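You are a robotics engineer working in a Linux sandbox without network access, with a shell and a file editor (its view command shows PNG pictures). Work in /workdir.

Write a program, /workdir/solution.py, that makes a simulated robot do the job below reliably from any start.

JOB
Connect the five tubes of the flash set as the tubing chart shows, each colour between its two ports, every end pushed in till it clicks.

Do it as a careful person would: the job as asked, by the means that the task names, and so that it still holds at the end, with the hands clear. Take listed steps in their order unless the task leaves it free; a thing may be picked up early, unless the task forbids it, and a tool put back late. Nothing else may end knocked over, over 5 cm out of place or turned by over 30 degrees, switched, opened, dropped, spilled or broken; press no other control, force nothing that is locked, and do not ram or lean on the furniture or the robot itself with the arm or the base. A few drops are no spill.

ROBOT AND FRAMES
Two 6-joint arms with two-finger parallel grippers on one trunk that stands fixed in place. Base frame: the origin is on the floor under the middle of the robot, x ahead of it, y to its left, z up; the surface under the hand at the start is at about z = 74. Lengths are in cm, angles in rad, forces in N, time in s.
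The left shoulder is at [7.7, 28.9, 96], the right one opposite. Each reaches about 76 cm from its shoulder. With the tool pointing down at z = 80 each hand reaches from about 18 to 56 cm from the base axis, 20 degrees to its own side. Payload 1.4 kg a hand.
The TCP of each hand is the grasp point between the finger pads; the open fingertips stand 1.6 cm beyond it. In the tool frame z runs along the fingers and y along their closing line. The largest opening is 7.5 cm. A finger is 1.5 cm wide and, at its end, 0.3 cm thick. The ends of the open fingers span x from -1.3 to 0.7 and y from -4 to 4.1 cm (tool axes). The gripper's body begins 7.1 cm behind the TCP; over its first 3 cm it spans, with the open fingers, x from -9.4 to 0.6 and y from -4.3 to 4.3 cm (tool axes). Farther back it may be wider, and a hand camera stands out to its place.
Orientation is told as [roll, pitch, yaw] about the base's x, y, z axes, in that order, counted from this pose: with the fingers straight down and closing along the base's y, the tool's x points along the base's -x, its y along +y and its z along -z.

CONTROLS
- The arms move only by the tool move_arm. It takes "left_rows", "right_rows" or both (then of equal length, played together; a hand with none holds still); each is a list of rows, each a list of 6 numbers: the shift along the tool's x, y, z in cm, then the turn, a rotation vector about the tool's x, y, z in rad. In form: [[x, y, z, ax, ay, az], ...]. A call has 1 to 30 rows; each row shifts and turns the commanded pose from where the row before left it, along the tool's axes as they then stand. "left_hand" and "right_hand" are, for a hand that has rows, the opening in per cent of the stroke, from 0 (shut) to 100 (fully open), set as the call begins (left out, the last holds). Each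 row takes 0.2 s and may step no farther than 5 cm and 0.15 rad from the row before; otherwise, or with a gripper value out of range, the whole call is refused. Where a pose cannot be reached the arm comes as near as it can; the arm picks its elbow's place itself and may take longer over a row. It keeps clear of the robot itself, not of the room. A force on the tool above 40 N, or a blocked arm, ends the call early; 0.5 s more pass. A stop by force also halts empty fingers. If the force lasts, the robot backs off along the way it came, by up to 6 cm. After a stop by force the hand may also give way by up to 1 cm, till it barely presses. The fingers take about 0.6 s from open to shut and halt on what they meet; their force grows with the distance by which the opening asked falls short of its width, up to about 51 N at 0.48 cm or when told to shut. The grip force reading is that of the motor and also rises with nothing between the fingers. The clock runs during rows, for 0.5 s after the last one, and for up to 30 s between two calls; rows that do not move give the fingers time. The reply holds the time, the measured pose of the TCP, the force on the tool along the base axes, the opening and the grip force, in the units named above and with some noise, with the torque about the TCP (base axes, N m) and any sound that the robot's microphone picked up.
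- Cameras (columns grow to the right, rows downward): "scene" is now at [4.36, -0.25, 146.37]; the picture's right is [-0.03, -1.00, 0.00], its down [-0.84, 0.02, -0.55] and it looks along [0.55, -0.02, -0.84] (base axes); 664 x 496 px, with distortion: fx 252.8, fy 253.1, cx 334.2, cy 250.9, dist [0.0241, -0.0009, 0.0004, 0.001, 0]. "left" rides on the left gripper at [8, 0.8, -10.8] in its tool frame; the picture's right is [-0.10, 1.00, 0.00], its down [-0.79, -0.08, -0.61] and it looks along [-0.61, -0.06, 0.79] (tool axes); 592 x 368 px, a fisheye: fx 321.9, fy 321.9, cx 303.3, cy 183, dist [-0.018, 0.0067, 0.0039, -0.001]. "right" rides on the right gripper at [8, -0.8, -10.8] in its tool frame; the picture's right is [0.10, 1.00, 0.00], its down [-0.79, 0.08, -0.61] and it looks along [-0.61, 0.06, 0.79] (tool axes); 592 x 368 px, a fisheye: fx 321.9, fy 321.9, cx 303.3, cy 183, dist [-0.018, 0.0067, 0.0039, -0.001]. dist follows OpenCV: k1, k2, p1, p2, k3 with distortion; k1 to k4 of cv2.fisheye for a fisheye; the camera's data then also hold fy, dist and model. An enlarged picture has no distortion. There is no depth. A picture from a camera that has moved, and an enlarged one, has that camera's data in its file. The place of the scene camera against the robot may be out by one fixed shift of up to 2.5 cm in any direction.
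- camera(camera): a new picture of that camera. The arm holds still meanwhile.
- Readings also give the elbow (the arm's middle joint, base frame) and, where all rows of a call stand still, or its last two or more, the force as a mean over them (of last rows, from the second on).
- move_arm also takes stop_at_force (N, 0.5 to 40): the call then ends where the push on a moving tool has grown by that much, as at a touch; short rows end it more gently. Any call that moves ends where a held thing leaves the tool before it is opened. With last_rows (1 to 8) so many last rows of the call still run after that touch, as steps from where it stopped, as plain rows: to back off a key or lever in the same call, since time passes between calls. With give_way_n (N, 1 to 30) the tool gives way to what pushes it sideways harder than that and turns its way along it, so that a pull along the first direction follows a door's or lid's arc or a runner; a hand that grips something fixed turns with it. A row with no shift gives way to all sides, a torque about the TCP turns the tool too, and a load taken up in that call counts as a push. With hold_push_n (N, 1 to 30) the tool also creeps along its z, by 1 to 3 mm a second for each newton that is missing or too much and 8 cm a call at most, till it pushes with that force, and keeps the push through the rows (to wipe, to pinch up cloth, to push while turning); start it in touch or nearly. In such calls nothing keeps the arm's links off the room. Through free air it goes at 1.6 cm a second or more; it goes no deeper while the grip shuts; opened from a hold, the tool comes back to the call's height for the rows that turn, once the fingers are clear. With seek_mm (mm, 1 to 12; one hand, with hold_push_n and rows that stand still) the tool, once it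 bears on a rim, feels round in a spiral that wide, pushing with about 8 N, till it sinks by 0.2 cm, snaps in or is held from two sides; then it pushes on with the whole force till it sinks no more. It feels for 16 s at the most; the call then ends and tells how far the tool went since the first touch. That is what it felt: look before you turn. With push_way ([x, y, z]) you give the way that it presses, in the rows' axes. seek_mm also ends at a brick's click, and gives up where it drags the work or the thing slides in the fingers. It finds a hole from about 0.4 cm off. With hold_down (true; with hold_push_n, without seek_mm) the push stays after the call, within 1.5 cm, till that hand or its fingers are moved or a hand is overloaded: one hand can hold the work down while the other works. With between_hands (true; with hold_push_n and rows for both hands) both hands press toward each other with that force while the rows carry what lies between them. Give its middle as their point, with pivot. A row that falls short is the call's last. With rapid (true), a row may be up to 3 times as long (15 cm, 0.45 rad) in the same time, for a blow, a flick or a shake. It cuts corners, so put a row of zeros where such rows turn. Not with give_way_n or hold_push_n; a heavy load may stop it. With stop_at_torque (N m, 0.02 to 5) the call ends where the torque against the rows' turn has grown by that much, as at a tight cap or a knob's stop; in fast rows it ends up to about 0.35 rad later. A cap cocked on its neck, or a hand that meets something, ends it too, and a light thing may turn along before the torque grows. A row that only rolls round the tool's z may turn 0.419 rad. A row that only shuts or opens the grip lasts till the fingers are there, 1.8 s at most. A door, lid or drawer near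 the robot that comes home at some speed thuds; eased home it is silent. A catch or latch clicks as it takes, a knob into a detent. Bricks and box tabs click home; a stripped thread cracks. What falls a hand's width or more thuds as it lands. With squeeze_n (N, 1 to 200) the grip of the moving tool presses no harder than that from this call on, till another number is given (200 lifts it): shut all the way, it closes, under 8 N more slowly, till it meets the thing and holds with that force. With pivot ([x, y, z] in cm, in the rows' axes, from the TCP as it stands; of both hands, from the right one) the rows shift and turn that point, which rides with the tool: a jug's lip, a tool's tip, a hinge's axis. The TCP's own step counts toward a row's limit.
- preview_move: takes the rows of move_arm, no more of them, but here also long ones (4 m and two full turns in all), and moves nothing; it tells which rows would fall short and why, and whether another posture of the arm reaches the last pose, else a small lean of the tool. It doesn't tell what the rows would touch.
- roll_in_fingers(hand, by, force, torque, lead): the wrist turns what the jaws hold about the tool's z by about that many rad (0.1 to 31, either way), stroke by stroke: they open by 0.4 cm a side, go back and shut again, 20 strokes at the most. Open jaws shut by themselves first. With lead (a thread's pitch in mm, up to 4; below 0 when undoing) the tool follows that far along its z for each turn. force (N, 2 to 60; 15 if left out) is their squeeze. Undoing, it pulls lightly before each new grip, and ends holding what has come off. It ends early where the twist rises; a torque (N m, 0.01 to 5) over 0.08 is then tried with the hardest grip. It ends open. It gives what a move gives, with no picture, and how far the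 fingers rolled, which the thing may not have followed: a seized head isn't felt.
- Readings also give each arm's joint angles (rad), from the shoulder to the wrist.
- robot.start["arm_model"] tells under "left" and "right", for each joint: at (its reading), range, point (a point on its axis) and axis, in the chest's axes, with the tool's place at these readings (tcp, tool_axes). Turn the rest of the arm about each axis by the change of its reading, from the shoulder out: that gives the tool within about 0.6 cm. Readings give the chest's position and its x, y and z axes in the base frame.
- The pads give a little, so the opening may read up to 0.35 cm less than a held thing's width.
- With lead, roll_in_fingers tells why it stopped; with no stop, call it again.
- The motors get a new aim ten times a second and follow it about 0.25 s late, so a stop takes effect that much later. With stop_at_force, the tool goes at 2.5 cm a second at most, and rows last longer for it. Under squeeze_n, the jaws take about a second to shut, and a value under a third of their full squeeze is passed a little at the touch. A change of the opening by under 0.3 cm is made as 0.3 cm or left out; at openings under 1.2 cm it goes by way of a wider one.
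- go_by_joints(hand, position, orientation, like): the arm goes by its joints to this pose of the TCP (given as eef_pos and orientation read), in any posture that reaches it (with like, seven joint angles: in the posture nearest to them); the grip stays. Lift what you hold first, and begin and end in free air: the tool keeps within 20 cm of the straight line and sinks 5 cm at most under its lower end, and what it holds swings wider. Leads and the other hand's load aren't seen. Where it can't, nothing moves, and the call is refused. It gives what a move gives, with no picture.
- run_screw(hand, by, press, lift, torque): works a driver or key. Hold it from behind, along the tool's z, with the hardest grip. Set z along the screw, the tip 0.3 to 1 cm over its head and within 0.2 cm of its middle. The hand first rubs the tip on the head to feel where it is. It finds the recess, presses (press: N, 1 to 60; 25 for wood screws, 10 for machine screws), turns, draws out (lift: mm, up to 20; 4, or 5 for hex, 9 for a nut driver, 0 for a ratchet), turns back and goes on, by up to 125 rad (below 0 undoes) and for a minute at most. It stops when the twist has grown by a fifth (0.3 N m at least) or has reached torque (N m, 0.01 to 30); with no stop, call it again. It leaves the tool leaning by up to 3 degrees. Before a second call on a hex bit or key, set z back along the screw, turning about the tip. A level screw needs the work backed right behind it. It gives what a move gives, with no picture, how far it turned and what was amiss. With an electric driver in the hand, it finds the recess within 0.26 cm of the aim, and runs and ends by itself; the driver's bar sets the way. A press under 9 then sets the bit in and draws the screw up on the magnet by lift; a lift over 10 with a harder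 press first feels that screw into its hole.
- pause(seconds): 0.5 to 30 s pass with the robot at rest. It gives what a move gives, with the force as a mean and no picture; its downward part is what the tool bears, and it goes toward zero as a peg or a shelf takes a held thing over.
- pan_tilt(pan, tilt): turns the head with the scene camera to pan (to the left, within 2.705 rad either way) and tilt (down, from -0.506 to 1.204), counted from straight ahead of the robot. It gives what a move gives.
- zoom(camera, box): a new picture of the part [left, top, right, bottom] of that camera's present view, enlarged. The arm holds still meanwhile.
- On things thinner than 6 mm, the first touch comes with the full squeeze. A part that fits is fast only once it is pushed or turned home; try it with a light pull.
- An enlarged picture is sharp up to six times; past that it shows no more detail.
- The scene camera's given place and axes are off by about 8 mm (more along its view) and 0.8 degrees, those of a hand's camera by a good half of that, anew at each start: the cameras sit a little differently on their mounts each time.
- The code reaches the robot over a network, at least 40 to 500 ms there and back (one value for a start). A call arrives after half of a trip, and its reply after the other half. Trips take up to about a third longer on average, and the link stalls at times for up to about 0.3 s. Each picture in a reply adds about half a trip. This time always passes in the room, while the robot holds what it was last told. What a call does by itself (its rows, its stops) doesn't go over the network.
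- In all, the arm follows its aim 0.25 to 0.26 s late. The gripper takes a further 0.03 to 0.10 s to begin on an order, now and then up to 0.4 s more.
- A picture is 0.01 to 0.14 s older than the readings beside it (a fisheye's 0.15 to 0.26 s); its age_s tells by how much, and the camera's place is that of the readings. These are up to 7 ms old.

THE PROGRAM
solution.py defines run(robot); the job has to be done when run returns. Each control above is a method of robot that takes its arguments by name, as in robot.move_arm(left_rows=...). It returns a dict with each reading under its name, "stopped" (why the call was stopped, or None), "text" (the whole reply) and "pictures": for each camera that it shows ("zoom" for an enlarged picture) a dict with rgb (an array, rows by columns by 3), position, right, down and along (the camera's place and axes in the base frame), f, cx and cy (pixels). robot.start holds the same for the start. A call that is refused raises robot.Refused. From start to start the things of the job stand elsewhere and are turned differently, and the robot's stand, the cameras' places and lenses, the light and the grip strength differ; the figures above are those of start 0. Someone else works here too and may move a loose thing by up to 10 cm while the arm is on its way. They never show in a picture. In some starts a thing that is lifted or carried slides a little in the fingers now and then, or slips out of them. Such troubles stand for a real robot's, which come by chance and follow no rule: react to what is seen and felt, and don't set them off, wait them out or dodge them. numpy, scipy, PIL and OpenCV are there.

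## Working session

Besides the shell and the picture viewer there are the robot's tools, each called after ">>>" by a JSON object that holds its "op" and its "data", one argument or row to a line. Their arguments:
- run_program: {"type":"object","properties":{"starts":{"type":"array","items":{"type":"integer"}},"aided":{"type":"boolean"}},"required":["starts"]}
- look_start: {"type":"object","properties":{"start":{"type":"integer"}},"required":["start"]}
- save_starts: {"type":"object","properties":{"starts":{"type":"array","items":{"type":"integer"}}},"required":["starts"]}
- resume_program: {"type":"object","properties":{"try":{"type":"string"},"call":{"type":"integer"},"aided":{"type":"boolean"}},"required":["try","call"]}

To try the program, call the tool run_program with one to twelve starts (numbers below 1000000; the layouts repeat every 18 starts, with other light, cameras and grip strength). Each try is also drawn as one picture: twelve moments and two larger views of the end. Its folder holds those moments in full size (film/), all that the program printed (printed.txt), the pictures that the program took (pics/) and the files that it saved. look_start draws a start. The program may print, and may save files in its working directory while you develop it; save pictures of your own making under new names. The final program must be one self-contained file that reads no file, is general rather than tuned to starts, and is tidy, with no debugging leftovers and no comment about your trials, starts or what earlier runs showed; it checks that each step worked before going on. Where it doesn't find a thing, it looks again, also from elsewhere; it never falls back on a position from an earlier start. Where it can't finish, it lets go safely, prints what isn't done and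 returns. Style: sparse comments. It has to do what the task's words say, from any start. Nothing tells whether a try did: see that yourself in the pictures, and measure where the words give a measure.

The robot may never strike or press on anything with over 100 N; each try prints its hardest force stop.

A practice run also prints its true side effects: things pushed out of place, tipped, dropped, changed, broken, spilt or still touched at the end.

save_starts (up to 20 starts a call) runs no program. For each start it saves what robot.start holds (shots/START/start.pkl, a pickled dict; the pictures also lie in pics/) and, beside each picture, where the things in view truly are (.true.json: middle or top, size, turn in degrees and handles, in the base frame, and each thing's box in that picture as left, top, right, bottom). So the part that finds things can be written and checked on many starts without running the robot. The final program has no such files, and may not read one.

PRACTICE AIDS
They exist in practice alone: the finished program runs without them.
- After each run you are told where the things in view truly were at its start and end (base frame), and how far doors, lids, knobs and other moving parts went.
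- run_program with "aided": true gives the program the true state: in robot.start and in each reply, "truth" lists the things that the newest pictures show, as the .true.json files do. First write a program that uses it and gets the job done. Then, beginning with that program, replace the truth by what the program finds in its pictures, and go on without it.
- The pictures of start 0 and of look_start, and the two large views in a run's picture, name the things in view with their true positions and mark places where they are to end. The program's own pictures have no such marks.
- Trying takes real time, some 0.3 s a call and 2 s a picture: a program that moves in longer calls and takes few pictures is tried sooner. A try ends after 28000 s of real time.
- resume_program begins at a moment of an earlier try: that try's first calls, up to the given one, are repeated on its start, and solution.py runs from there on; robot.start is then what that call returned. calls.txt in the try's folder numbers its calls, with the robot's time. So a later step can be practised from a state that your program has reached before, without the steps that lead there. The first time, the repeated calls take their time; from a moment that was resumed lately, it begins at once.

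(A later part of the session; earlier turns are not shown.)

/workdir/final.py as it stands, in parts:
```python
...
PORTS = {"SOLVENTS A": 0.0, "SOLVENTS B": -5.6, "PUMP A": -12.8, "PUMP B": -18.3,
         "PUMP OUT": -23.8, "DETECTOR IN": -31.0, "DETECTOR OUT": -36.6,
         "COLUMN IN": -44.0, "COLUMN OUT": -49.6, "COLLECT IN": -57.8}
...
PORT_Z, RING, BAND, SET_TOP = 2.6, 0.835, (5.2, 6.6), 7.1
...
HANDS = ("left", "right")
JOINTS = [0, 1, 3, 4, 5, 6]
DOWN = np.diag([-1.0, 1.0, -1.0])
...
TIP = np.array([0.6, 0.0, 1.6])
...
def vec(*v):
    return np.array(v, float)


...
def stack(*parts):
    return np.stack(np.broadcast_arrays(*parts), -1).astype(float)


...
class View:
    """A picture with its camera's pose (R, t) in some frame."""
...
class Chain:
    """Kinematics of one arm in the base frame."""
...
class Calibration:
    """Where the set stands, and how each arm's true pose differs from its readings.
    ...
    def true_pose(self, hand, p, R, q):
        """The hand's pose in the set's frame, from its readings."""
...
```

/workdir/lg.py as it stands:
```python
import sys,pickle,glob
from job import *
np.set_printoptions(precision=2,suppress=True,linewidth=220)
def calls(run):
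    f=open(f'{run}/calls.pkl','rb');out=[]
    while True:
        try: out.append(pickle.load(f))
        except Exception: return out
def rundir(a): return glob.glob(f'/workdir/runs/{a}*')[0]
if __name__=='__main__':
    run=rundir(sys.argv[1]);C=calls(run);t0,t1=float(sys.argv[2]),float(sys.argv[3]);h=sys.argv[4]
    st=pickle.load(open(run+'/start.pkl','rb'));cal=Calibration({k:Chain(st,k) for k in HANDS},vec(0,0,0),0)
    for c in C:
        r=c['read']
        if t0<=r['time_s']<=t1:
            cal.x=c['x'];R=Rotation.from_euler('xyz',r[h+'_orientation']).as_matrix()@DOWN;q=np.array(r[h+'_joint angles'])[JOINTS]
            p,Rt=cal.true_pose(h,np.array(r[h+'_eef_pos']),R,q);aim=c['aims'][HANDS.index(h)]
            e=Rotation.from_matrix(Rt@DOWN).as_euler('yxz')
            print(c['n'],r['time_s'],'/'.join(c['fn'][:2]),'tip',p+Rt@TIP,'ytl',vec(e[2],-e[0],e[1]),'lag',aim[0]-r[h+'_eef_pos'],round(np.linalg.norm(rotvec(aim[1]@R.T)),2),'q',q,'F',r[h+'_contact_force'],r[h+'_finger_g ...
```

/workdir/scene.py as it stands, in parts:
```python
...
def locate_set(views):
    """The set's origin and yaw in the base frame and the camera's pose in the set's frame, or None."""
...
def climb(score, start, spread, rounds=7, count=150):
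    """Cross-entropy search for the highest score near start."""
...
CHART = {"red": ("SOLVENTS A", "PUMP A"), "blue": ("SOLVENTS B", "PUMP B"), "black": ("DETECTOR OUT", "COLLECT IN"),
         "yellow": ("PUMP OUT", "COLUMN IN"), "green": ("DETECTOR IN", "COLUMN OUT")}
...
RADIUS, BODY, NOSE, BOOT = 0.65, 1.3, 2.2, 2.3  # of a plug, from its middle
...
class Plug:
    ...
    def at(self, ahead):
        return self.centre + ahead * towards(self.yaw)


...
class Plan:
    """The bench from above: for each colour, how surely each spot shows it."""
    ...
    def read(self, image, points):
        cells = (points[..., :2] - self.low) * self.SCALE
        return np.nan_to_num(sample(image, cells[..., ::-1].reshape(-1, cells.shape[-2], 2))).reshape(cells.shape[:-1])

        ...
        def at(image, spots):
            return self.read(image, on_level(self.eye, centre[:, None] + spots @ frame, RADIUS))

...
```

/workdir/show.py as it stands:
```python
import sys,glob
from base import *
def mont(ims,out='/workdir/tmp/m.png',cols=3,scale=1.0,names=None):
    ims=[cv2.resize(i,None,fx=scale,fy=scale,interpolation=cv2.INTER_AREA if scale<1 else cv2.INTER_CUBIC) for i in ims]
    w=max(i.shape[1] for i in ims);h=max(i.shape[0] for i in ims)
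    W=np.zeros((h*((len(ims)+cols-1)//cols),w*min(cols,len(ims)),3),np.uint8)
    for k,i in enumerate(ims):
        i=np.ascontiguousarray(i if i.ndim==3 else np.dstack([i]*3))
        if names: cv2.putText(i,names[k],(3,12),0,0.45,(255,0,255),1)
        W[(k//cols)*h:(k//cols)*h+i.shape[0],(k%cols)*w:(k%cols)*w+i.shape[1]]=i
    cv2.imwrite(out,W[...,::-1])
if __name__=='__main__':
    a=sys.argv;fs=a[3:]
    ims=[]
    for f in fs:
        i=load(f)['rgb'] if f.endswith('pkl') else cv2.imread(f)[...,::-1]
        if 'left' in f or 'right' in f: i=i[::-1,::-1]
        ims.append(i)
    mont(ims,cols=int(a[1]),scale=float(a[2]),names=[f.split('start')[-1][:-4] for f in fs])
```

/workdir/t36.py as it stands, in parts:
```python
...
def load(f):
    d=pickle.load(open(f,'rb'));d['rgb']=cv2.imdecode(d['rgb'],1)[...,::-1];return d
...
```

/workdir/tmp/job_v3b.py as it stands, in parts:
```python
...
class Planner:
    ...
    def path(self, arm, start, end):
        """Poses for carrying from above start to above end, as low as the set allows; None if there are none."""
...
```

```bash
cd /workdir; ls runs/028_start2018 runs/028_start2018/pics | head -30; ls runs/028_start2018/pics | wc -l; head -c 1500 runs/028_start2018/calls.txt; grep -c . runs/028_start2018/calls.txt; grep -n -i "snap\|click\|heard" runs/028_start2018/calls.txt | cut -c1-200; cat pv.py
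```

```text
runs/028_start2018:
calls.txt
film
film.png
pics
printed.txt
solution.py

runs/028_start2018/pics:
000_left.json
000_left.png
000_right.json
000_right.png
000_scene.json
000_scene.png
004_zoom.json
004_zoom.png
005_zoom.json
005_zoom.png
006_zoom.json
006_zoom.png
009_zoom.json
009_zoom.png
011_zoom.json
011_zoom.png
014_zoom.json
014_zoom.png
016_zoom.json
016_zoom.png
019_zoom.json
232
1 4.0 s move_arm
2 8.0 s move_arm
3 8.0 s zoom
4 8.1 s zoom
5 8.2 s zoom
6 15.6 s move_arm
7 15.6 s zoom
8 18.6 s move_arm
9 18.7 s zoom
10 20.8 s move_arm
11 20.8 s zoom
12 23.7 s move_arm
13 23.8 s zoom
14 27.2 s move_arm
15 27.2 s zoom
16 29.6 s move_arm
17 29.9 s zoom
18 33.3 s move_arm
19 33.4 s zoom
20 37.8 s move_arm
21 44.3 s move_arm
22 45.5 s move_arm
23 51.7 s move_arm
24 51.7 s zoom
25 54.5 s move_arm
26 54.5 s zoom
27 56.7 s move_arm
28 56.7 s zoom
29 59.9 s move_arm
30 60.0 s zoom
31 63.1 s move_arm
32 63.2 s zoom
33 65.6 s move_arm
34 65.7 s zoom
35 69.0 s move_arm
36 69.1 s zoom
37 73.4 s move_arm
38 80.0 s move_arm
39 81.3 s move_arm
40 81.4 s zoom
41 81.5 s zoom
42 81.6 s zoom
43 92.9 s move_arm
44 93.0 s zoom
45 94.6 s move_arm
46 96.2 s move_arm
47 97.3 s move_arm
48 98.5 s move_arm
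49 99.7 s move_arm
50 100.8 s move_arm
51 102.0 s move_arm
52 103.6 s move_arm
53 109.6 s move_arm
54 109.6 s zoom
55 110.2 s zoom
56 111.9 s move_arm
57 112.9 s move_arm
58 113.9 s move_arm
59 115.0 s move_arm
60 116.4 s move_arm
61 118.0 s move_arm
62 119.5 s move_arm
63 121.1 s move_arm
64 122.7 s move_arm
65 124.2 s move_arm
66 125.6 s move_arm
67 126.8 s move_arm
68 127.9 s move_arm
69 130.9 s move_arm
70 132.4 s move_arm
71 134.0 s move_arm
72 135.2 s move_arm
73 141.0 s move_arm
74 141.0 s zoom
75 141.1 s zoom
76 141.2 s zoom
77 148.6 s move_arm
78 148.6 s zoom
79 150.3 s move_arm
80 151.2 s move_arm
81 153.0 s move_arm
82 154.2 s move_arm
83 155.3 s move_arm
84 156.5 s 527
"""surveys with traces and the step that followed: pv.py RUN first last step [RUN ...]"""
import sys,glob,pickle
from plan import *
from base import load
from show import mont
S=6.9
def rundir(a): return sorted(glob.glob(f'/workdir/runs/{a}*'))[0]
def plan_img(vs,low=(-21,-78),high=(3,32),s=S):
    x,y=np.meshgrid(np.arange(high[0],low[0],-1/s),np.arange(high[1],low[1],-1/s),indexing='ij')
    P=np.stack([x,y,np.full_like(x,RADIUS)],-1)
    L=np.array([v.read(v.rgb.astype(np.float32),P) for v in vs]);n=np.isfinite(L).sum(0)
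    im=np.nan_to_num(L).sum(0)/np.maximum(n,1)
    return np.clip(im*140/np.median(im[len(im)//2]),0,255).astype(np.uint8)
def px(P): P=np.atleast_1d(P);return np.c_[(32-P.imag)*S,(3-P.real)*S].round().astype(np.int32)
COL=dict(red=(255,0,0),blue=(0,90,255),green=(0,200,0),yellow=(255,255,0),black=(0,0,0))
def surveys(args):
    for i in range(0,len(args),4):
        run=rundir(args[i]);al=sorted(glob.glob(run+'/k/*.pkl'));fs=[f for f in al if 'scene_survey' in f];G=list(enumerate([fs[i:i+3] for i in range(0,len(fs),3)]))
        for n,g in G[slice(*map(int,args[i+1:i+4]))]:
            ds=[load(f) for f in g];nx=al[al.index(g[-1])+1:][:1]
            yield run,n,ds,[View(d).at(*ds[0]['scene_pose']) for d in ds],pickle.load(open(nx[0],'rb'))['info'].get('step') if nx else None
def layout(ds,vs): return Layout(Plan(vs,(-22,-78),(10,36)),ds[0]['edges'],f if isinstance(f:=ds[0]['filled'],dict) else dict.fromkeys(f,0.0))
def planner(run,ds,L):
    class R: start=pickle.load(open(run+'/start.pkl','rb'))
    rig=Rig(R);rig.calibration=Calibration({a.hand:a.chain for a in rig.arms},vec(0,0,0),0.0);rig.calibration.x=ds[0]['x']
    pl=Planner(rig.arms,ds[0]['edges']);pl.layout=L;pl.tries=Counter(ds[0]['tries']);return pl
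def draw(im,path,col=(255,0,255)):
    cv2.polylines(im,[px(flat(path))],False,col,1,cv2.LINE_AA);cv2.circle(im,tuple(px(flat(path[0]))[0]),5,col,1)
if __name__=='__main__':
    ims=[];names=[];a=sys.argv[1:];mode=a.pop(0) if a[0] in('-t','-p') else ''
    for run,n,ds,vs,st in surveys(a):
        im=plan_img(vs);txt=''
        if mode:
            L=layout(ds,vs)
            for t in L.tubes:
                if t.from_loose_ends():
                    cv2.polylines(im,[px(t.spots)],False,(255,255,255),1)
                    for e,sp in zip(t.ends,t.spots[[0,-1]]):
                        if e is None: cv2.drawMarker(im,tuple(px(sp)[0]),(255,0,255),1,10)
                    for sp,c in t.covers: cv2.circle(im,tuple(px(sp)[0]),8,COL[c],1)
        if mode=='-p':
            b=planner(run,ds,L).choose();print(' |',n)
            if b: draw(im,b.path,(0,255,255));txt=f' new {b.kind} {b.cost:.0f}'
        if st: draw(im,st['path']);txt+=f" {st['kind']} {st['colour']}"
        ims.append(im);names.append(f"{run[-8:]} #{n} t{ds[0]['read']['time_s']:.0f}"+txt)
    mont(ims,cols=2,names=names)
```

```bash
cd /workdir && cat > t53.py <<'E'
"""plug proudness per survey from a plain run's pics: t53.py RUN"""
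import sys,glob,json
from plan import *
def pics(run):
    out=[]
    for f in sorted(glob.glob(run+'/pics/*_zoom.json')):
        d=json.load(open(f));d['n']=f.split('/')[-1][:3];d['file']=f[:-4]+'png';out.append(d)
    return out
def view(d):
    d=dict(d,rgb=cv2.imread(d['file'])[...,::-1].copy());return View(d)
def surveys(run):
    P=[d for d in pics(run) if d['position'][2]>130]
    G=[P[i:i+3] for i in range(0,len(P),3)]
    o,yaw,R,t=locate_set([view(d) for d in G[0]])
    for g in G[1:]: yield g[0]['n'],[view(d).at(R,t) for d in g]
if __name__=='__main__':
  for a in sys.argv[1:]:
    run=glob.glob(f'/workdir/runs/{a}*')[0]
    for n,vs in surveys(run):
        plan=Plan(vs,(-22,-78),(10,36));row=[]
        for colour,ports in CHART.items():
            for port in ports:
                (x,y,yaw),score=climb(partial(plan.likeness,colour,z=PORT_Z),[-BODY-0.1,PORTS[port],0],(0.35,0.1,0.05),6,200)
                row.append(f"{0.06-BODY-x:5.2f}|{score*100:2.0f}" if score>0.45 and abs(y-PORTS[port])<0.45 else ' '*8)
        print(n,*row)
E
cat runs/028_start2018/pics/004_zoom.json; python t53.py 028_start2018
```

```text
{"position": [4.24, 1.53, 146.38], "right": [0.1703, -0.9854, 0.0], "down": [-0.8239, -0.1424, -0.5486], "along": [0.5406, 0.0934, -0.8361], "f": 1035.4, "cx": 738.8, "cy": 199.4, "age_s": 0.078}051                                                                                          
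092           0.00|94                                                                        
143 -0.02|92  0.00|94                   -2.06|46                                             
164 -0.02|92 -0.01|93                                                                        
179 -0.02|92 -0.04|94                   -2.06|50                                             
200 -0.02|92 -0.03|94                   -1.59|49                                             
232 -0.02|93 -0.03|94                   -1.61|49                            -0.02|95         
268 -0.02|92 -0.03|95                   -2.35|52                            -0.08|96 -0.06|97
288 -0.02|92 -0.04|95                   -1.59|49                             0.01|95 -0.07|96
322 -0.04|92 -0.03|94                   -2.18|49 -0.08|88                   -0.02|95 -0.07|97
340 -0.02|92 -0.04|94                   -2.00|53 -0.11|89                   -0.04|95 -0.07|97
376 -0.02|91 -0.03|94                   -0.02|83 -0.10|88                   -0.05|95 -0.04|95
397 -0.02|92 -0.04|94                   -0.02|82 -0.04|80                   -0.02|95 -0.03|96
417 -0.02|92 -0.02|94                   -0.02|84 -0.02|82                   -0.04|95 -0.07|97
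455 -0.03|92 -0.03|94 -0.04|97          -0.02|83 -0.02|81                   -0.04|95 -0.02|97
491 -0.03|92 -0.03|95 -0.04|97 -0.09|96 -0.01|82 -0.02|80                   -0.08|95 -0.03|97
509 -0.03|92 -0.03|94 -0.01|97 -0.10|96 -0.03|83 -0.03|81                   -0.08|96 -0.03|97
541 -0.01|92 -0.03|95 -0.02|97 -0.08|95 -0.02|84 -0.03|82 -0.03|92          -0.05|95 -0.03|96
575 -0.01|93 -0.02|94 -0.02|97 -0.09|96 -0.01|82 -0.02|82 -0.03|93  0.06|85 -0.09|96 -0.03|96
```

```bash
cd /workdir && for f in runs/*/log.txt; do grep -v '^$' $f | grep -B1 " seat " | grep -v '^--' | tr '\n' ' ' | sed 's/$/\n/' | grep . | sed "s|^|$(basename $(dirname $f)) |" | cut -c1-330; done; tail -45 runs/028_start2018/calls.txt | tr '\n' ';'
```

```text
021_start29 (PUMP B out 0.12) [1010] l seat blue b0.3 [ -1.7 -18.3   0. ] PUMP B push 5:0.43 
027_start112 (DETECTOR IN out 0.11) [828] r seat green b0.3 [ -1.7 -31.    0. ] DETECTOR IN push 5:0.52 
027_start155 (SOLVENTS A out 0.27) [1003] l seat red b0.3 [-1.9  0.   0. ] SOLVENTS A push 5:0.67 
027_start163 (PUMP OUT out 0.24) [987] l seat yellow b0.3 [ -1.8 -23.8   0. ] PUMP OUT push 5:0.73 
483 860.7 s move_arm;484 862.2 s move_arm;485 863.8 s move_arm;486 865.0 s move_arm;487 867.1 s move_arm;488 868.7 s move_arm;489 870.2 s move_arm;490 871.4 s move_arm;491 877.6 s move_arm;492 877.6 s zoom;493 877.8 s zoom;494 877.8 s zoom;495 886.4 s move_arm;496 887.5 s move_arm;497 887.6 s zoom;498 889.2 s move_arm;499 890.8 s move_arm;500 891.9 s move_arm;501 893.1 s move_arm;502 894.2 s move_arm;503 895.4 s move_arm;504 897.2 s move_arm;505 903.2 s move_arm;506 903.2 s zoom;507 903.8 s zoom;508 905.6 s move_arm;509 906.6 s move_arm;510 907.8 s move_arm;511 909.1 s move_arm;512 910.7 s move_arm;513 912.2 s move_arm;514 914.0 s move_arm;515 915.6 s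 move_arm;516 917.1 s move_arm;517 918.5 s move_arm;518 919.7 s move_arm;519 920.8 s move_arm;520 923.8 s move_arm;521 925.4 s move_arm;522 927.3 s move_arm;523 928.5 s move_arm;524 934.0 s move_arm;525 934.1 s zoom;526 934.2 s zoom;527 934.3 s zoom;
```

```bash
cd /workdir && python - <<'E'
from t53 import *
from show import mont
run='runs/028_start2018'
P=pics(run)
ims=[];names=[]
for d in P[-10:]:
    ims.append(cv2.imread(d['file'])[...,::-1].copy());names.append(d['n']);print(d['n'],ims[-1].shape,d['position'])
S=list(surveys(run))
n,vs=S[-1]
x,y=np.meshgrid(np.arange(1.5,-6,-1/30),np.arange(-20,-62,-1/30),indexing='ij')
Pts=np.stack([x,y,np.full_like(x,PORT_Z)],-1)
L=np.array([v.read(v.rgb.astype(np.float32),Pts) for v in vs]);k=np.isfinite(L).sum(0)
im=(np.nan_to_num(L).sum(0)/np.maximum(k,1)).astype(np.uint8)
top=cv2.resize(im,None,fx=1,fy=1)
row=np.hstack([cv2.resize(i,(420,300)) for i in ims[-6:-3]])
cv2.imwrite('tmp/m.png',np.vstack([top,row])[...,::-1])
E
```

```text
523 (592, 592, 3) [29.05, 3.74, 80.99]
541 (498, 664, 3) [4.24, 1.53, 146.38]
542 (498, 664, 3) [4.24, 1.53, 146.38]
543 (498, 664, 3) [4.24, 1.53, 146.38]
546 (592, 592, 3) [31.99, -17.06, 87.46]
555 (592, 592, 3) [29.51, -16.72, 80.59]
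556 (592, 592, 3) [29.5, -16.72, 80.59]
575 (498, 664, 3) [4.24, 1.53, 146.38]
576 (498, 664, 3) [4.24, 1.53, 146.38]
577 (498, 664, 3) [4.24, 1.53, 146.38]
```

View /workdir/tmp/m.png

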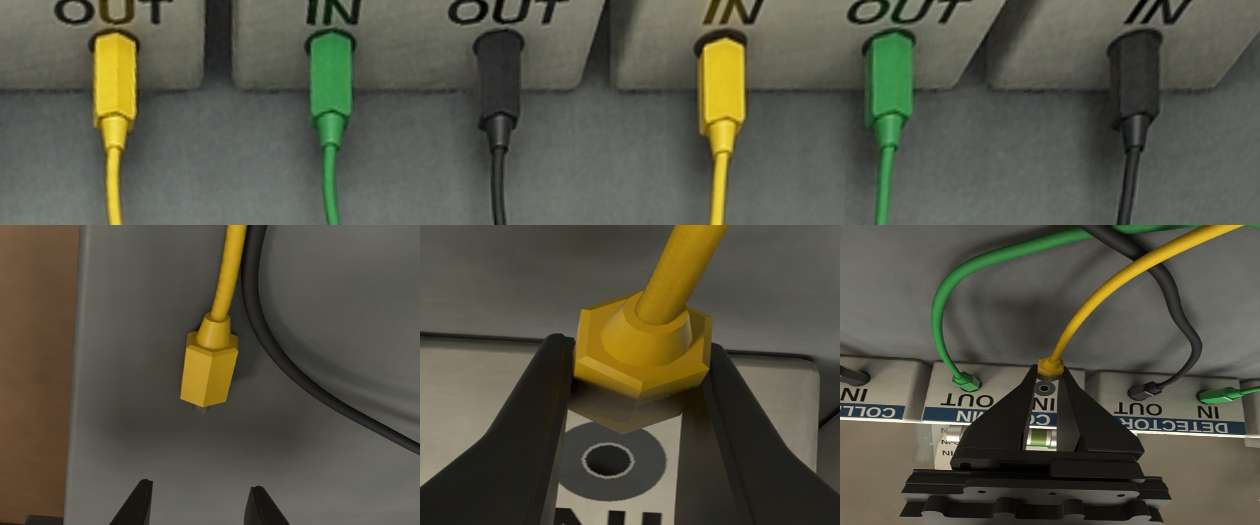

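```bash
cd /workdir && python lg.py 027_start163 868 896 left | cut -c1-230 | grep -v overview; echo; python lg.py 027_start163 995 1021 left | cut -c1-230| grep -v overview; grep -v '^$' runs/027_start155/log.txt | grep -n "SOLVENTS A" | cut -c1-220
```

```text
478 868.3 push/connect tip [ -2.26 -23.89   2.63] ytl [0.   0.61 0.  ] lag [-0.11 -0.23 -0.14] 0.01 q [0.44 0.67 1.83 0.02 1.85 0.32] F [-1.2, 0.6, 0.3] 1.17  
479 869.9 lean/push tip [ -2.15 -23.64   2.58] ytl [0.   0.61 0.  ] lag [ 0.68 -0.54  0.42] 0.04 q [0.44 0.67 1.83 0.02 1.85 0.31] F [-3.0, -0.6, 0.4] 1.17  
480 871.5 lean/push tip [ -1.91 -23.57   2.66] ytl [0.   0.61 0.  ] lag [ 1.65 -0.72  1.14] 0.09 q [0.44 0.68 1.81 0.03 1.85 0.31] F [-4.2, -1.1, -0.1] 1.17  
481 873.4 lean/push tip [ -1.78 -23.57   2.72] ytl [0.01 0.61 0.01] lag [ 2.82 -0.77  1.95] 0.14 q [0.44 0.68 1.81 0.03 1.86 0.31] F [-9.1, 1.9, -2.4] 1.17  
482 875.0 lean/push tip [ -1.52 -23.49   2.79] ytl [0.01 0.62 0.01] lag [ 3.71 -0.92  2.79] 0.19 q [0.43 0.68 1.81 0.02 1.86 0.31] F [-9.1, -0.7, -1.5] 1.17  
483 876.6 lean/push tip [ -1.35 -23.45   2.84] ytl [0.01 0.62 0.01] lag [ 4.55 -0.95  3.56] 0.23 q [0.43 0.68 1.8  0.03 1.86 0.31] F [-13.3, 0.8, -1.8] 1.17  
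484 878.2 lean/push tip [ -1.03 -23.43   2.93] ytl [0.01 0.63 0.  ] lag [ 5.2  -0.98  4.29] 0.27 q [0.43 0.68 1.8  0.02 1.85 0.31] F [-15.1, 1.5, -9.3] 1.17  
485 879.8 lean/push tip [ -0.99 -23.37   2.94] ytl [0.01 0.62 0.  ] lag [ 6.01 -1.    5.01] 0.31 q [0.43 0.69 1.78 0.04 1.85 0.3 ] F [-21.1, 3.1, -3.0] 1.17  
486 881.0 lean/push tip [ -0.79 -23.34   2.73] ytl [0.02 0.67 0.02] lag [ 5.94 -1.02  4.99] 0.33 q [ 0.44  0.68  1.83 -0.05  1.89  0.3 ] F [-23.7, 1.3, 9.2] 1.17 snap 
487 882.2 lean/push tip [ -0.77 -23.31   2.77] ytl [0.01 0.67 0.02] lag [ 5.73 -1.07  4.98] 0.31 q [ 0.43  0.68  1.84 -0.06  1.88  0.29] F [-16.3, -0.8, 3.7] 1.17  
488 885.5 lean/push tip [ -1.39 -23.47   2.67] ytl [0.01 0.59 0.01] lag [ 2.64 -0.79  1.48] 0.13 q [0.43 0.7  1.76 0.08 1.85 0.3 ] F [-13.6, 0.3, 3.7] 1.17  
489 887.3 push/connect tip [ -1.61 -23.57   2.55] ytl [-0.   0.6 -0. ] lag [ 0.13 -0.15  0.04] 0.01 q [0.43 0.69 1.79 0.04 1.83 0.3 ] F [-2.4, -0.9, 0.1] 1.17  
490 888.9 connect/perform tip [ -1.57 -23.62   2.58] ytl [-0.    0.6  -0.01] lag [ 0.09 -0.11 -0.  ] 0.01 q [0.43 0.69 1.79 0.04 1.83 0.3 ] F [0.1, 0.8, 0.3] 2.57  
491 890.1 withdraw/perform tip [ -1.58 -23.53   8.4 ] ytl [-0.   0.6 -0. ] lag [ 0.  -0.1  0.1] 0.0 q [0.43 0.56 1.73 0.23 1.83 0.3 ] F [-1.2, 0.2, -2.3] 2.57  
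492 895.3 withdraw/perform tip [-34.29  15.75  24.5 ] ytl [ 1.16 -0.05 -0.03] lag [-0.19 -0.27 -0.  ] 0.0 q [-1.1   0.16  1.59  1.39  1.57  0.01] F [0.3, -1.5, -0.2] 2.57  

551 996.5 seat/perform tip [ -1.72 -23.52   2.29] ytl [-0.   0.7  0. ] lag [-0.06 -0.21 -0.16] 0.0 q [ 0.45  0.66  1.92 -0.15  1.88  0.29] F [0.7, -0.5, 0.7] 2.26  
552 997.5 seat/perform tip [ -1.73 -23.67   2.12] ytl [-0.   0.7 -0. ] lag [-0.09 -0.22 -0.11] 0.0 q [ 0.45  0.67  1.92 -0.15  1.88  0.29] F [0.1, 0.5, 0.2] 2.26  
553 999.2 close_on/seat tip [ -1.76 -23.7    2.09] ytl [-0.   0.7 -0. ] lag [-0.07 -0.2  -0.08] 0.0 q [ 0.45  0.67  1.92 -0.15  1.88  0.29] F [0.3, -0.5, 0.1] 1.17  
554 1000.2 push/seat tip [ -1.75 -23.69   2.07] ytl [-0.   0.7 -0. ] lag [ 0.02 -0.2  -0.06] 0.01 q [ 0.45  0.67  1.92 -0.15  1.88  0.29] F [-2.7, 0.7, 1.5] 1.17  
555 1001.6 lean/push tip [ -1.63 -23.58   2.09] ytl [-0.   0.7  0. ] lag [ 0.64 -0.39  0.45] 0.04 q [ 0.45  0.67  1.92 -0.15  1.88  0.29] F [-4.7, 2.0, 3.2] 1.17  
556 1003.3 lean/push tip [ -1.54 -23.5    2.19] ytl [0.  0.7 0. ] lag [ 1.65 -0.53  1.19] 0.09 q [ 0.45  0.67  1.92 -0.15  1.89  0.29] F [-8.0, 1.2, 1.3] 1.17  
557 1004.9 lean/push tip [ -1.41 -23.44   2.24] ytl [0.   0.71 0.  ] lag [ 2.54 -0.67  2.02] 0.13 q [ 0.44  0.67  1.91 -0.15  1.89  0.29] F [-9.0, 0.1, 0.0] 1.17  
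558 1006.5 lean/push tip [ -1.14 -23.45   2.32] ytl [0.01 0.71 0.  ] lag [ 3.3  -0.69  2.86] 0.18 q [ 0.44  0.67  1.91 -0.16  1.89  0.29] F [-10.2, 1.0, -3.0] 1.17  
559 1008.1 lean/push tip [ -1.02 -23.42   2.36] ytl [ 0.01  0.71 -0.  ] lag [ 4.11 -0.72  3.62] 0.22 q [ 0.44  0.67  1.9  -0.15  1.89  0.29] F [-13.1, 0.2, -2.4] 1.17  
560 1010.5 lean/push tip [ -1.22 -23.45   2.18] ytl [0.   0.69 0.  ] lag [ 2.19 -0.6   1.5 ] 0.11 q [ 0.44  0.68  1.89 -0.13  1.88  0.29] F [-10.4, 0.5, 4.7] 1.17  
561 1012.1 push/seat tip [ -1.42 -23.56   2.11] ytl [-0.    0.69 -0.01] lag [ 0.13 -0.11 -0.01] 0.01 q [ 0.44  0.67  1.9  -0.14  1.87  0.29] F [-1.7, -2.3, 2.5] 1.17  
562 1013.8 seat/perform tip [ -1.32 -23.51   2.11] ytl [-0.    0.7  -0.01] lag [ 0.04 -0.16 -0.01] 0.01 q [ 0.44  0.67  1.91 -0.15  1.87  0.29] F [0.0, -0.5, -0.8] 2.57  
563 1015.0 withdraw/perform tip [ -1.28 -23.39   8.38] ytl [-0.    0.7  -0.01] lag [-0.04 -0.13  0.12] 0.0 q [0.44 0.52 1.85 0.05 1.87 0.29] F [0.4, -0.3, -0.9] 2.57  
564 1020.4 withdraw/perform tip [-34.51  15.78  24.45] ytl [ 1.16 -0.05 -0.03] lag [ 0.04 -0.31  0.06] 0.0 q [-1.1   0.16  1.59  1.39  1.57 -0.  ] F [-1.8, -1.2, -0.5] 2.57  
13:[247] l connect red b0.3 [-10.7  11.8   1.3] SOLVENTS A seen 0.21,0.02|0.97 down [-0.03  0.1   0.19] F11 held p-6|0.48 more 0.01 push 8:1.54 snap
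14:(SOLVENTS A out 0.25) blu:move 6.1--3
16:(SOLVENTS A out 0.25) blu:move 6.4--3
18:(SOLVENTS A out 0.25) blu:conn 1.4--3
20:(SOLVENTS A out 0.25) blu:move 5.9-30
22:(SOLVENTS A out 0.25) blu:conn 0.6-30
24:(SOLVENTS A out 0.25) gre:move 5.4-4
26:(SOLVENTS A out 0.25) gre:conn 0.6--6
28:(SOLVENTS A out 0.25) gre:conn 0.5-30
30:(SOLVENTS A out 0.26) bla:move 26.0--83 yel:move 23.5--83
32:(SOLVENTS A out 0.26) bla:move 22.3--83 yel:conn 13.1--83
34:(SOLVENTS A out 0.27) bla:move 19.6--5
36:(SOLVENTS A out 0.27) bla:conn 10.1--5
38:(SOLVENTS A out 0.27) bla:conn 1.5-30
40:(SOLVENTS A out 0.27) yel:move 11.3-30
42:(SOLVENTS A out 0.27) yel:conn 0.8-30
44:(SOLVENTS A out 0.27)
45:[1003] l seat red b0.3 [-1.9  0.   0. ] SOLVENTS A push 5:0.67
```

```bash
cd /workdir && cat > t54.py <<'E'
"""per clicked push: stage, pitch, travel after easing, proudness in the next survey"""
from pv import *
from lg import calls
import re,os
from multiprocessing import Pool
def one(run):
    out=[]
    log=[l for l in open(run+'/log.txt') if re.match(r'\[\d+\] . connect',l) and 'snap' in l]
    S=[(ds[0]['read']['time_s'],vs) for _,n,ds,vs,st in surveys([os.path.basename(run),0,99,1])]
    C=calls(run);st=pickle.load(open(run+'/start.pkl','rb'));cal=Calibration({k:Chain(st,k) for k in HANDS},vec(0,0,0),0)
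    def tip(c,h):
        r=c['read'];cal.x=c['x'];R=Rotation.from_euler('xyz',r[h+'_orientation']).as_matrix()@DOWN;q=np.array(r[h+'_joint angles'])[JOINTS]
        p,Rt=cal.true_pose(h,np.array(r[h+'_eef_pos']),R,q);return p+Rt@TIP
    for l in log:
        t=float(re.match(r'\[(\d+)',l).group(1));h={'l':'left','r':'right'}[l.split()[1]];colour=l.split()[3]
        port=next(p for p in PORTS if p+' seen' in l);pitch=int(re.findall(r'held p(-?\d+)',l)[-1]);stage=int(re.findall(r'push (\d)',l)[-1])
        t1,vs=next(s for s in S if s[0]>t+20)
        cs=[c for c in C if t<c['read']['time_s']<=t1 and c['name']=='move_arm']
        k=max(i for i,c in enumerate(cs) if c['fn'][0]=='push');j=k-1
        while cs[j]['fn'][0]=='lean': j-=1
        trav=tip(cs[k+1],h)-tip(cs[j],h)
        plan=Plan(vs,(-8,PORTS[port]-8),(3,PORTS[port]+8))
        (x,y,yaw),score=climb(partial(plan.likeness,colour,z=PORT_Z),[-BODY-0.1,PORTS[port],0],(0.35,0.1,0.05),6,200)
        out.append((os.path.basename(run),h[0],colour,port,pitch,stage,*np.round(trav,2),round(0.06-BODY-x,2),round(score,2),cs[k]['read'][h+'_contact_force'][0]))
    return out
if __name__=='__main__':
    runs=[r for r in sorted(glob.glob('runs/021*')+glob.glob('runs/027*'))]
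    with Pool(4) as p: R=sum(p.map(one,runs),[])
    pickle.dump(R,open('tmp/t54.pkl','wb'))
    for r in sorted(R,key=lambda r:-r[9])[:22]: print(*r)
    a=np.array([r[4:] for r in R],float);print(len(a))
    for s in range(3,10):
        m=a[:,1]==s
        if m.any(): print(s,m.sum(),'out',np.percentile(a[m,5],[10,50,90,100]).round(2),'travel',np.percentile(a[m,2],[0,10,50,90,100]).round(2))
    for lo,hi in((-30,-5),(-4,-2),(-1,1),(2,4),(5,30)):
        m=(a[:,0]>=lo)&(a[:,0]<=hi);print(lo,hi,m.sum(),np.sort(a[m,5])[-6:],np.bincount(a[m,1].astype(int)))
E
nproc; time python t54.py
```

```text
2
027_start155 l red SOLVENTS A -6 8 0.65 0.29 -0.09 0.25 0.85 -2.1
027_start163 l yellow PUMP OUT -6 8 0.69 0.27 -0.05 0.24 0.77 -2.4
027_start142 l blue SOLVENTS B 0 7 0.93 0.36 0.08 0.08 0.96 -2.8
021_start28 l blue PUMP B 0 7 0.94 0.13 -0.04 0.07 0.96 0.8
021_start34 l blue SOLVENTS B 0 7 0.88 0.21 0.02 0.06 0.97 -1.2
021_start27 r black DETECTOR OUT -1 8 1.02 -0.03 0.13 0.04 0.86 -1.0
021_start27 l blue SOLVENTS B 1 6 0.94 0.12 -0.01 0.04 0.97 -4.4
021_start53 r green COLUMN OUT 2 6 1.02 -0.02 0.07 0.04 0.96 -3.1
027_start172 l blue PUMP B 1 6 0.95 0.01 0.09 0.04 0.97 0.6
021_start31 r black DETECTOR OUT 0 6 1.09 -0.17 -0.04 0.03 0.89 -3.4
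021_start33 r yellow PUMP OUT -1 6 0.93 0.08 0.23 0.03 0.89 -0.4
027_start144 r yellow COLUMN IN 0 8 0.95 -0.1 0.11 0.03 0.93 0.1
027_start144 r green COLUMN OUT 0 6 1.14 0.08 0.04 0.03 0.97 -5.4
021_start19 l blue SOLVENTS B 2 7 0.96 -0.15 0.07 0.02 0.96 -5.1
021_start24 r black DETECTOR OUT 0 6 1.01 -0.33 -0.01 0.02 0.86 -2.2
021_start24 r green COLUMN OUT 1 5 1.27 0.03 0.05 0.02 0.97 -5.2
021_start28 r black DETECTOR OUT 5 7 0.94 -0.01 0.01 0.02 0.87 -2.2
021_start40 r black DETECTOR OUT 0 7 1.3 -0.01 0.07 0.02 0.88 -6.2
027_start112 r black DETECTOR OUT 1 6 0.94 -0.16 -0.04 0.02 0.84 -4.8
027_start155 r black DETECTOR OUT 0 6 1.08 0.17 -0.01 0.02 0.86 -2.5
021_start28 r green COLUMN OUT 3 7 0.92 0.05 0.02 0.01 0.96 -3.9
021_start29 r green COLUMN OUT 0 8 1.1 0.04 0.01 0.01 0.96 -1.7
239
5 15 out [-0.06 -0.02  0.    0.02] travel [0.94 0.96 1.1  1.23 1.27]
6 77 out [-0.05 -0.02  0.02  0.04] travel [0.87 0.94 1.05 1.19 1.36]
7 71 out [-0.05 -0.02  0.01  0.08] travel [0.85 0.92 1.03 1.16 1.34]
8 76 out [-0.06 -0.02  0.    0.25] travel [0.65 0.88 1.02 1.12 1.2 ]
-30 -5 3 [-0.02  0.24  0.25] [0 0 0 0 0 0 0 0 3]
-4 -2 9 [-0.02 -0.02 -0.01 -0.01 -0.    0.01] [0 0 0 0 0 0 3 3 3]
-1 1 185 [0.04 0.04 0.04 0.06 0.07 0.08] [ 0  0  0  0  0 12 60 54 59]
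2 4 21 [0.   0.01 0.01 0.01 0.02 0.04] [0 0 0 0 0 0 8 7 6]
5 30 21 [-0.01 -0.01 -0.   -0.    0.01  0.02] [0 0 0 0 0 3 6 7 5]
real	0m9.932s
user	0m17.251s
sys	0m0.934s
```

```bash
cd /workdir && cat > t55.py <<'E'
"""null distribution of the proudness measure"""
from t53 import *
from multiprocessing import Pool
import pickle
def one(run):
    rows=[]
    try:
      for n,vs in surveys(run):
        plan=Plan(vs,(-8,-64),(3,6));row=[]
        for colour,ports in CHART.items():
            for port in ports:
                (x,y,yaw),score=climb(partial(plan.likeness,colour,z=PORT_Z),[-BODY-0.1,PORTS[port],0],(0.35,0.1,0.05),6,200)
                row.append(0.06-BODY-x if score>0.7 and abs(y-PORTS[port])<0.45 and abs(0.06-BODY-x)<1 else np.nan)
        rows.append(row)
    except Exception as e: print(run,e)
    return run,np.array(rows)
if __name__=='__main__':
    runs=sorted(glob.glob('runs/02[678]*'))
    with Pool(2) as p: R=p.map(one,runs)
    pickle.dump(R,open('tmp/t55.pkl','wb'))
    np.set_printoptions(precision=2,suppress=True,linewidth=200)
    print([p for c in CHART.values() for p in c])
    for run,a in R:
        if len(a): print(run[5:].ljust(16),'max',np.nanmax(a,0),'last',a[-1])
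E
time python t55.py 2>&1 | grep -v Warn
```

```text
['SOLVENTS A', 'PUMP A', 'SOLVENTS B', 'PUMP B', 'DETECTOR OUT', 'COLLECT IN', 'PUMP OUT', 'COLUMN IN', 'DETECTOR IN', 'COLUMN OUT']
026_start136     max [ 0.02 -0.03  0.01  0.01 -0.04 -0.02  0.01 -0.04 -0.03 -0.03] last [-0.   -0.03  0.01  0.   -0.04 -0.02  0.01 -0.05 -0.03 -0.04]
026_start141     max [-0.05 -0.01 -0.04 -0.02  0.04 -0.03 -0.    0.   -0.02 -0.04] last [-0.06 -0.01 -0.04 -0.03 -0.04 -0.04 -0.    0.   -0.02 -0.04]
026_start178     max [-0.04  0.    0.04  0.02 -0.04  0.    0.03 -0.02 -0.    0.01] last [-0.06 -0.01 -0.05 -0.   -0.04  0.   -0.01 -0.02 -0.01  0.01]
027_start112     max [ 0.01 -0.01 -0.04  0.01  0.03 -0.05 -0.01 -0.    0.11  0.02] last [-0.04 -0.03 -0.04 -0.    0.03 -0.05 -0.01 -0.01 -0.08  0.02]
027_start115     max [ 0.   -0.03  0.01 -0.05  0.03 -0.07 -0.01 -0.03 -0.01  0.01] last [-0.   -0.04 -0.02 -0.05 -0.   -0.07 -0.01 -0.03 -0.09  0.01]
027_start128     max [-0.06 -0.01 -0.02 -0.02 -0.05 -0.03  0.01 -0.04 -0.04 -0.01] last [-0.06 -0.03 -0.03 -0.02 -0.06 -0.03  0.01 -0.05 -0.04 -0.02]
027_start139     max [-0.   -0.01 -0.03 -0.01  0.03 -0.04  0.02 -0.01 -0.   -0.01] last [-0.01 -0.01 -0.04 -0.03  0.   -0.04  0.   -0.01 -0.   -0.02]
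027_start142     max [-0.03  0.03  0.08 -0.02 -0.05 -0.03  0.01 -0.02  0.01  0.01] last [-0.09 -0.03  0.02 -0.02 -0.06 -0.03  0.   -0.03 -0.01  0.  ]
027_start144     max [ 0.01  0.01 -0.03 -0.02  0.03  0.01  0.02  0.03  0.01  0.02] last [ 0.01 -0.04 -0.06 -0.02  0.03 -0.04  0.01  0.03  0.01  0.02]
027_start155     max [ 0.26  0.01 -0.04 -0.05  0.02 -0.02  0.   -0.    0.01  0.02] last [-0.08 -0.   -0.04 -0.05  0.02 -0.05 -0.   -0.    0.    0.01]
027_start159     max [-0.01 -0.   -0.02  0.01 -0.   -0.01  0.   -0.01 -0.01 -0.02] last [-0.01 -0.   -0.03  0.   -0.03 -0.01  0.   -0.01 -0.01 -0.02]
027_start161     max [-0.01  0.02 -0.04 -0.    0.06 -0.03  0.    0.    0.03 -0.01] last [-0.01  0.01 -0.04 -0.01  0.05 -0.03  0.    0.    0.   -0.01]
027_start163     max [ 0.    0.03 -0.05 -0.02 -0.    0.02  0.25 -0.04 -0.03 -0.01] last [-0.01  0.03 -0.08 -0.03 -0.02  0.02 -0.02 -0.04 -0.04 -0.01]
027_start168     max [-0.05  0.01 -0.04  0.    0.01 -0.05  0.01  0.01 -0.01 -0.01] last [-0.06  0.   -0.04 -0.    0.   -0.05  0.01  0.01 -0.01 -0.01]
027_start172     max [-0.    0.03  0.06  0.05  0.02  0.   -0.02 -0.01 -0.01 -0.02] last [-0.01  0.02  0.    0.04  0.01  0.   -0.02 -0.01 -0.01 -0.02]
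028_start10005   max [-0.05 -0.03  0.   -0.02  0.05 -0.04 -0.01 -0.03 -0.06 -0.02] last [-0.13 -0.04 -0.03 -0.03 -0.07 -0.04 -0.01 -0.03 -0.06 -0.02]
028_start1008    max [-0.1  -0.03  0.   -0.02  0.   -0.03 -0.01 -0.01 -0.01  0.02] last [-0.13 -0.04 -0.04 -0.03 -0.   -0.04 -0.01 -0.02 -0.01  0.02]
028_start11014   max [ 0.01  0.02  0.   -0.02  0.02 -0.05  0.01 -0.02 -0.06  0.  ] last [-0.   -0.02 -0.01 -0.04  0.02 -0.05 -0.01 -0.03 -0.07 -0.02]
028_start12023   max [-0.02 -0.   -0.02 -0.01  0.02 -0.04  0.01  0.    0.12 -0.03] last [-0.03 -0.   -0.03 -0.03  0.02 -0.06  0.   -0.   -0.03 -0.03]
028_start2018    max [-0.    0.   -0.02 -0.09 -0.02 -0.04 -0.03  0.07 -0.07  0.01] last [-0.   -0.03 -0.02 -0.09 -0.02 -0.07 -0.03  0.07 -0.09 -0.03]
028_start3009    max [-0.04 -0.06  0.06  0.02 -0.02  0.01 -0.01  0.04 -0.05  0.12] last [-0.05 -0.06  0.05  0.02 -0.02  0.01 -0.01 -0.04 -0.05 -0.02]
028_start4001    max [-0.01  0.    0.04 -0.01  0.04 -0.04  0.02 -0.04  0.07 -0.04] last [-0.04 -0.01 -0.01 -0.02  0.03 -0.05  0.02 -0.04  0.06 -0.04]
028_start5012    max [-0.01 -0.01 -0.02 -0.02 -0.01 -0.02 -0.    0.01 -0.01  0.01] last [-0.08 -0.03 -0.02 -0.02 -0.04 -0.04 -0.02  0.01 -0.02  0.  ]
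028_start6020    max [-0.04 -0.04 -0.01  0.01  0.03  0.03  0.   -0.05 -0.01  0.01] last [-0.04 -0.05 -0.04  0.01  0.01 -0.06 -0.   -0.05 -0.08 -0.02]
028_start7011    max [-0.03 -0.03  0.11 -0.02 -0.   -0.02 -0.   -0.03 -0.05  0.  ] last [-0.05 -0.03  0.09 -0.02 -0.01 -0.03 -0.01 -0.03 -0.06 -0.01]
028_start8022    max [-0.05 -0.06 -0.05 -0.06 -0.   -0.05  0.01 -0.01  0.06  0.  ] last [-0.05 -0.06 -0.05 -0.06 -0.01 -0.06  0.01 -0.01  0.06 -0.01]
028_start9014    max [-0.05 -0.01 -0.03 -0.05  0.04  0.04  0.   -0.03  0.03  0.04] last [-0.05 -0.01 -0.03 -0.05  0.02  0.02  0.   -0.03  0.03  0.04]
real	1m33.812s
user	2m41.609s
sys	0m1.874s
```

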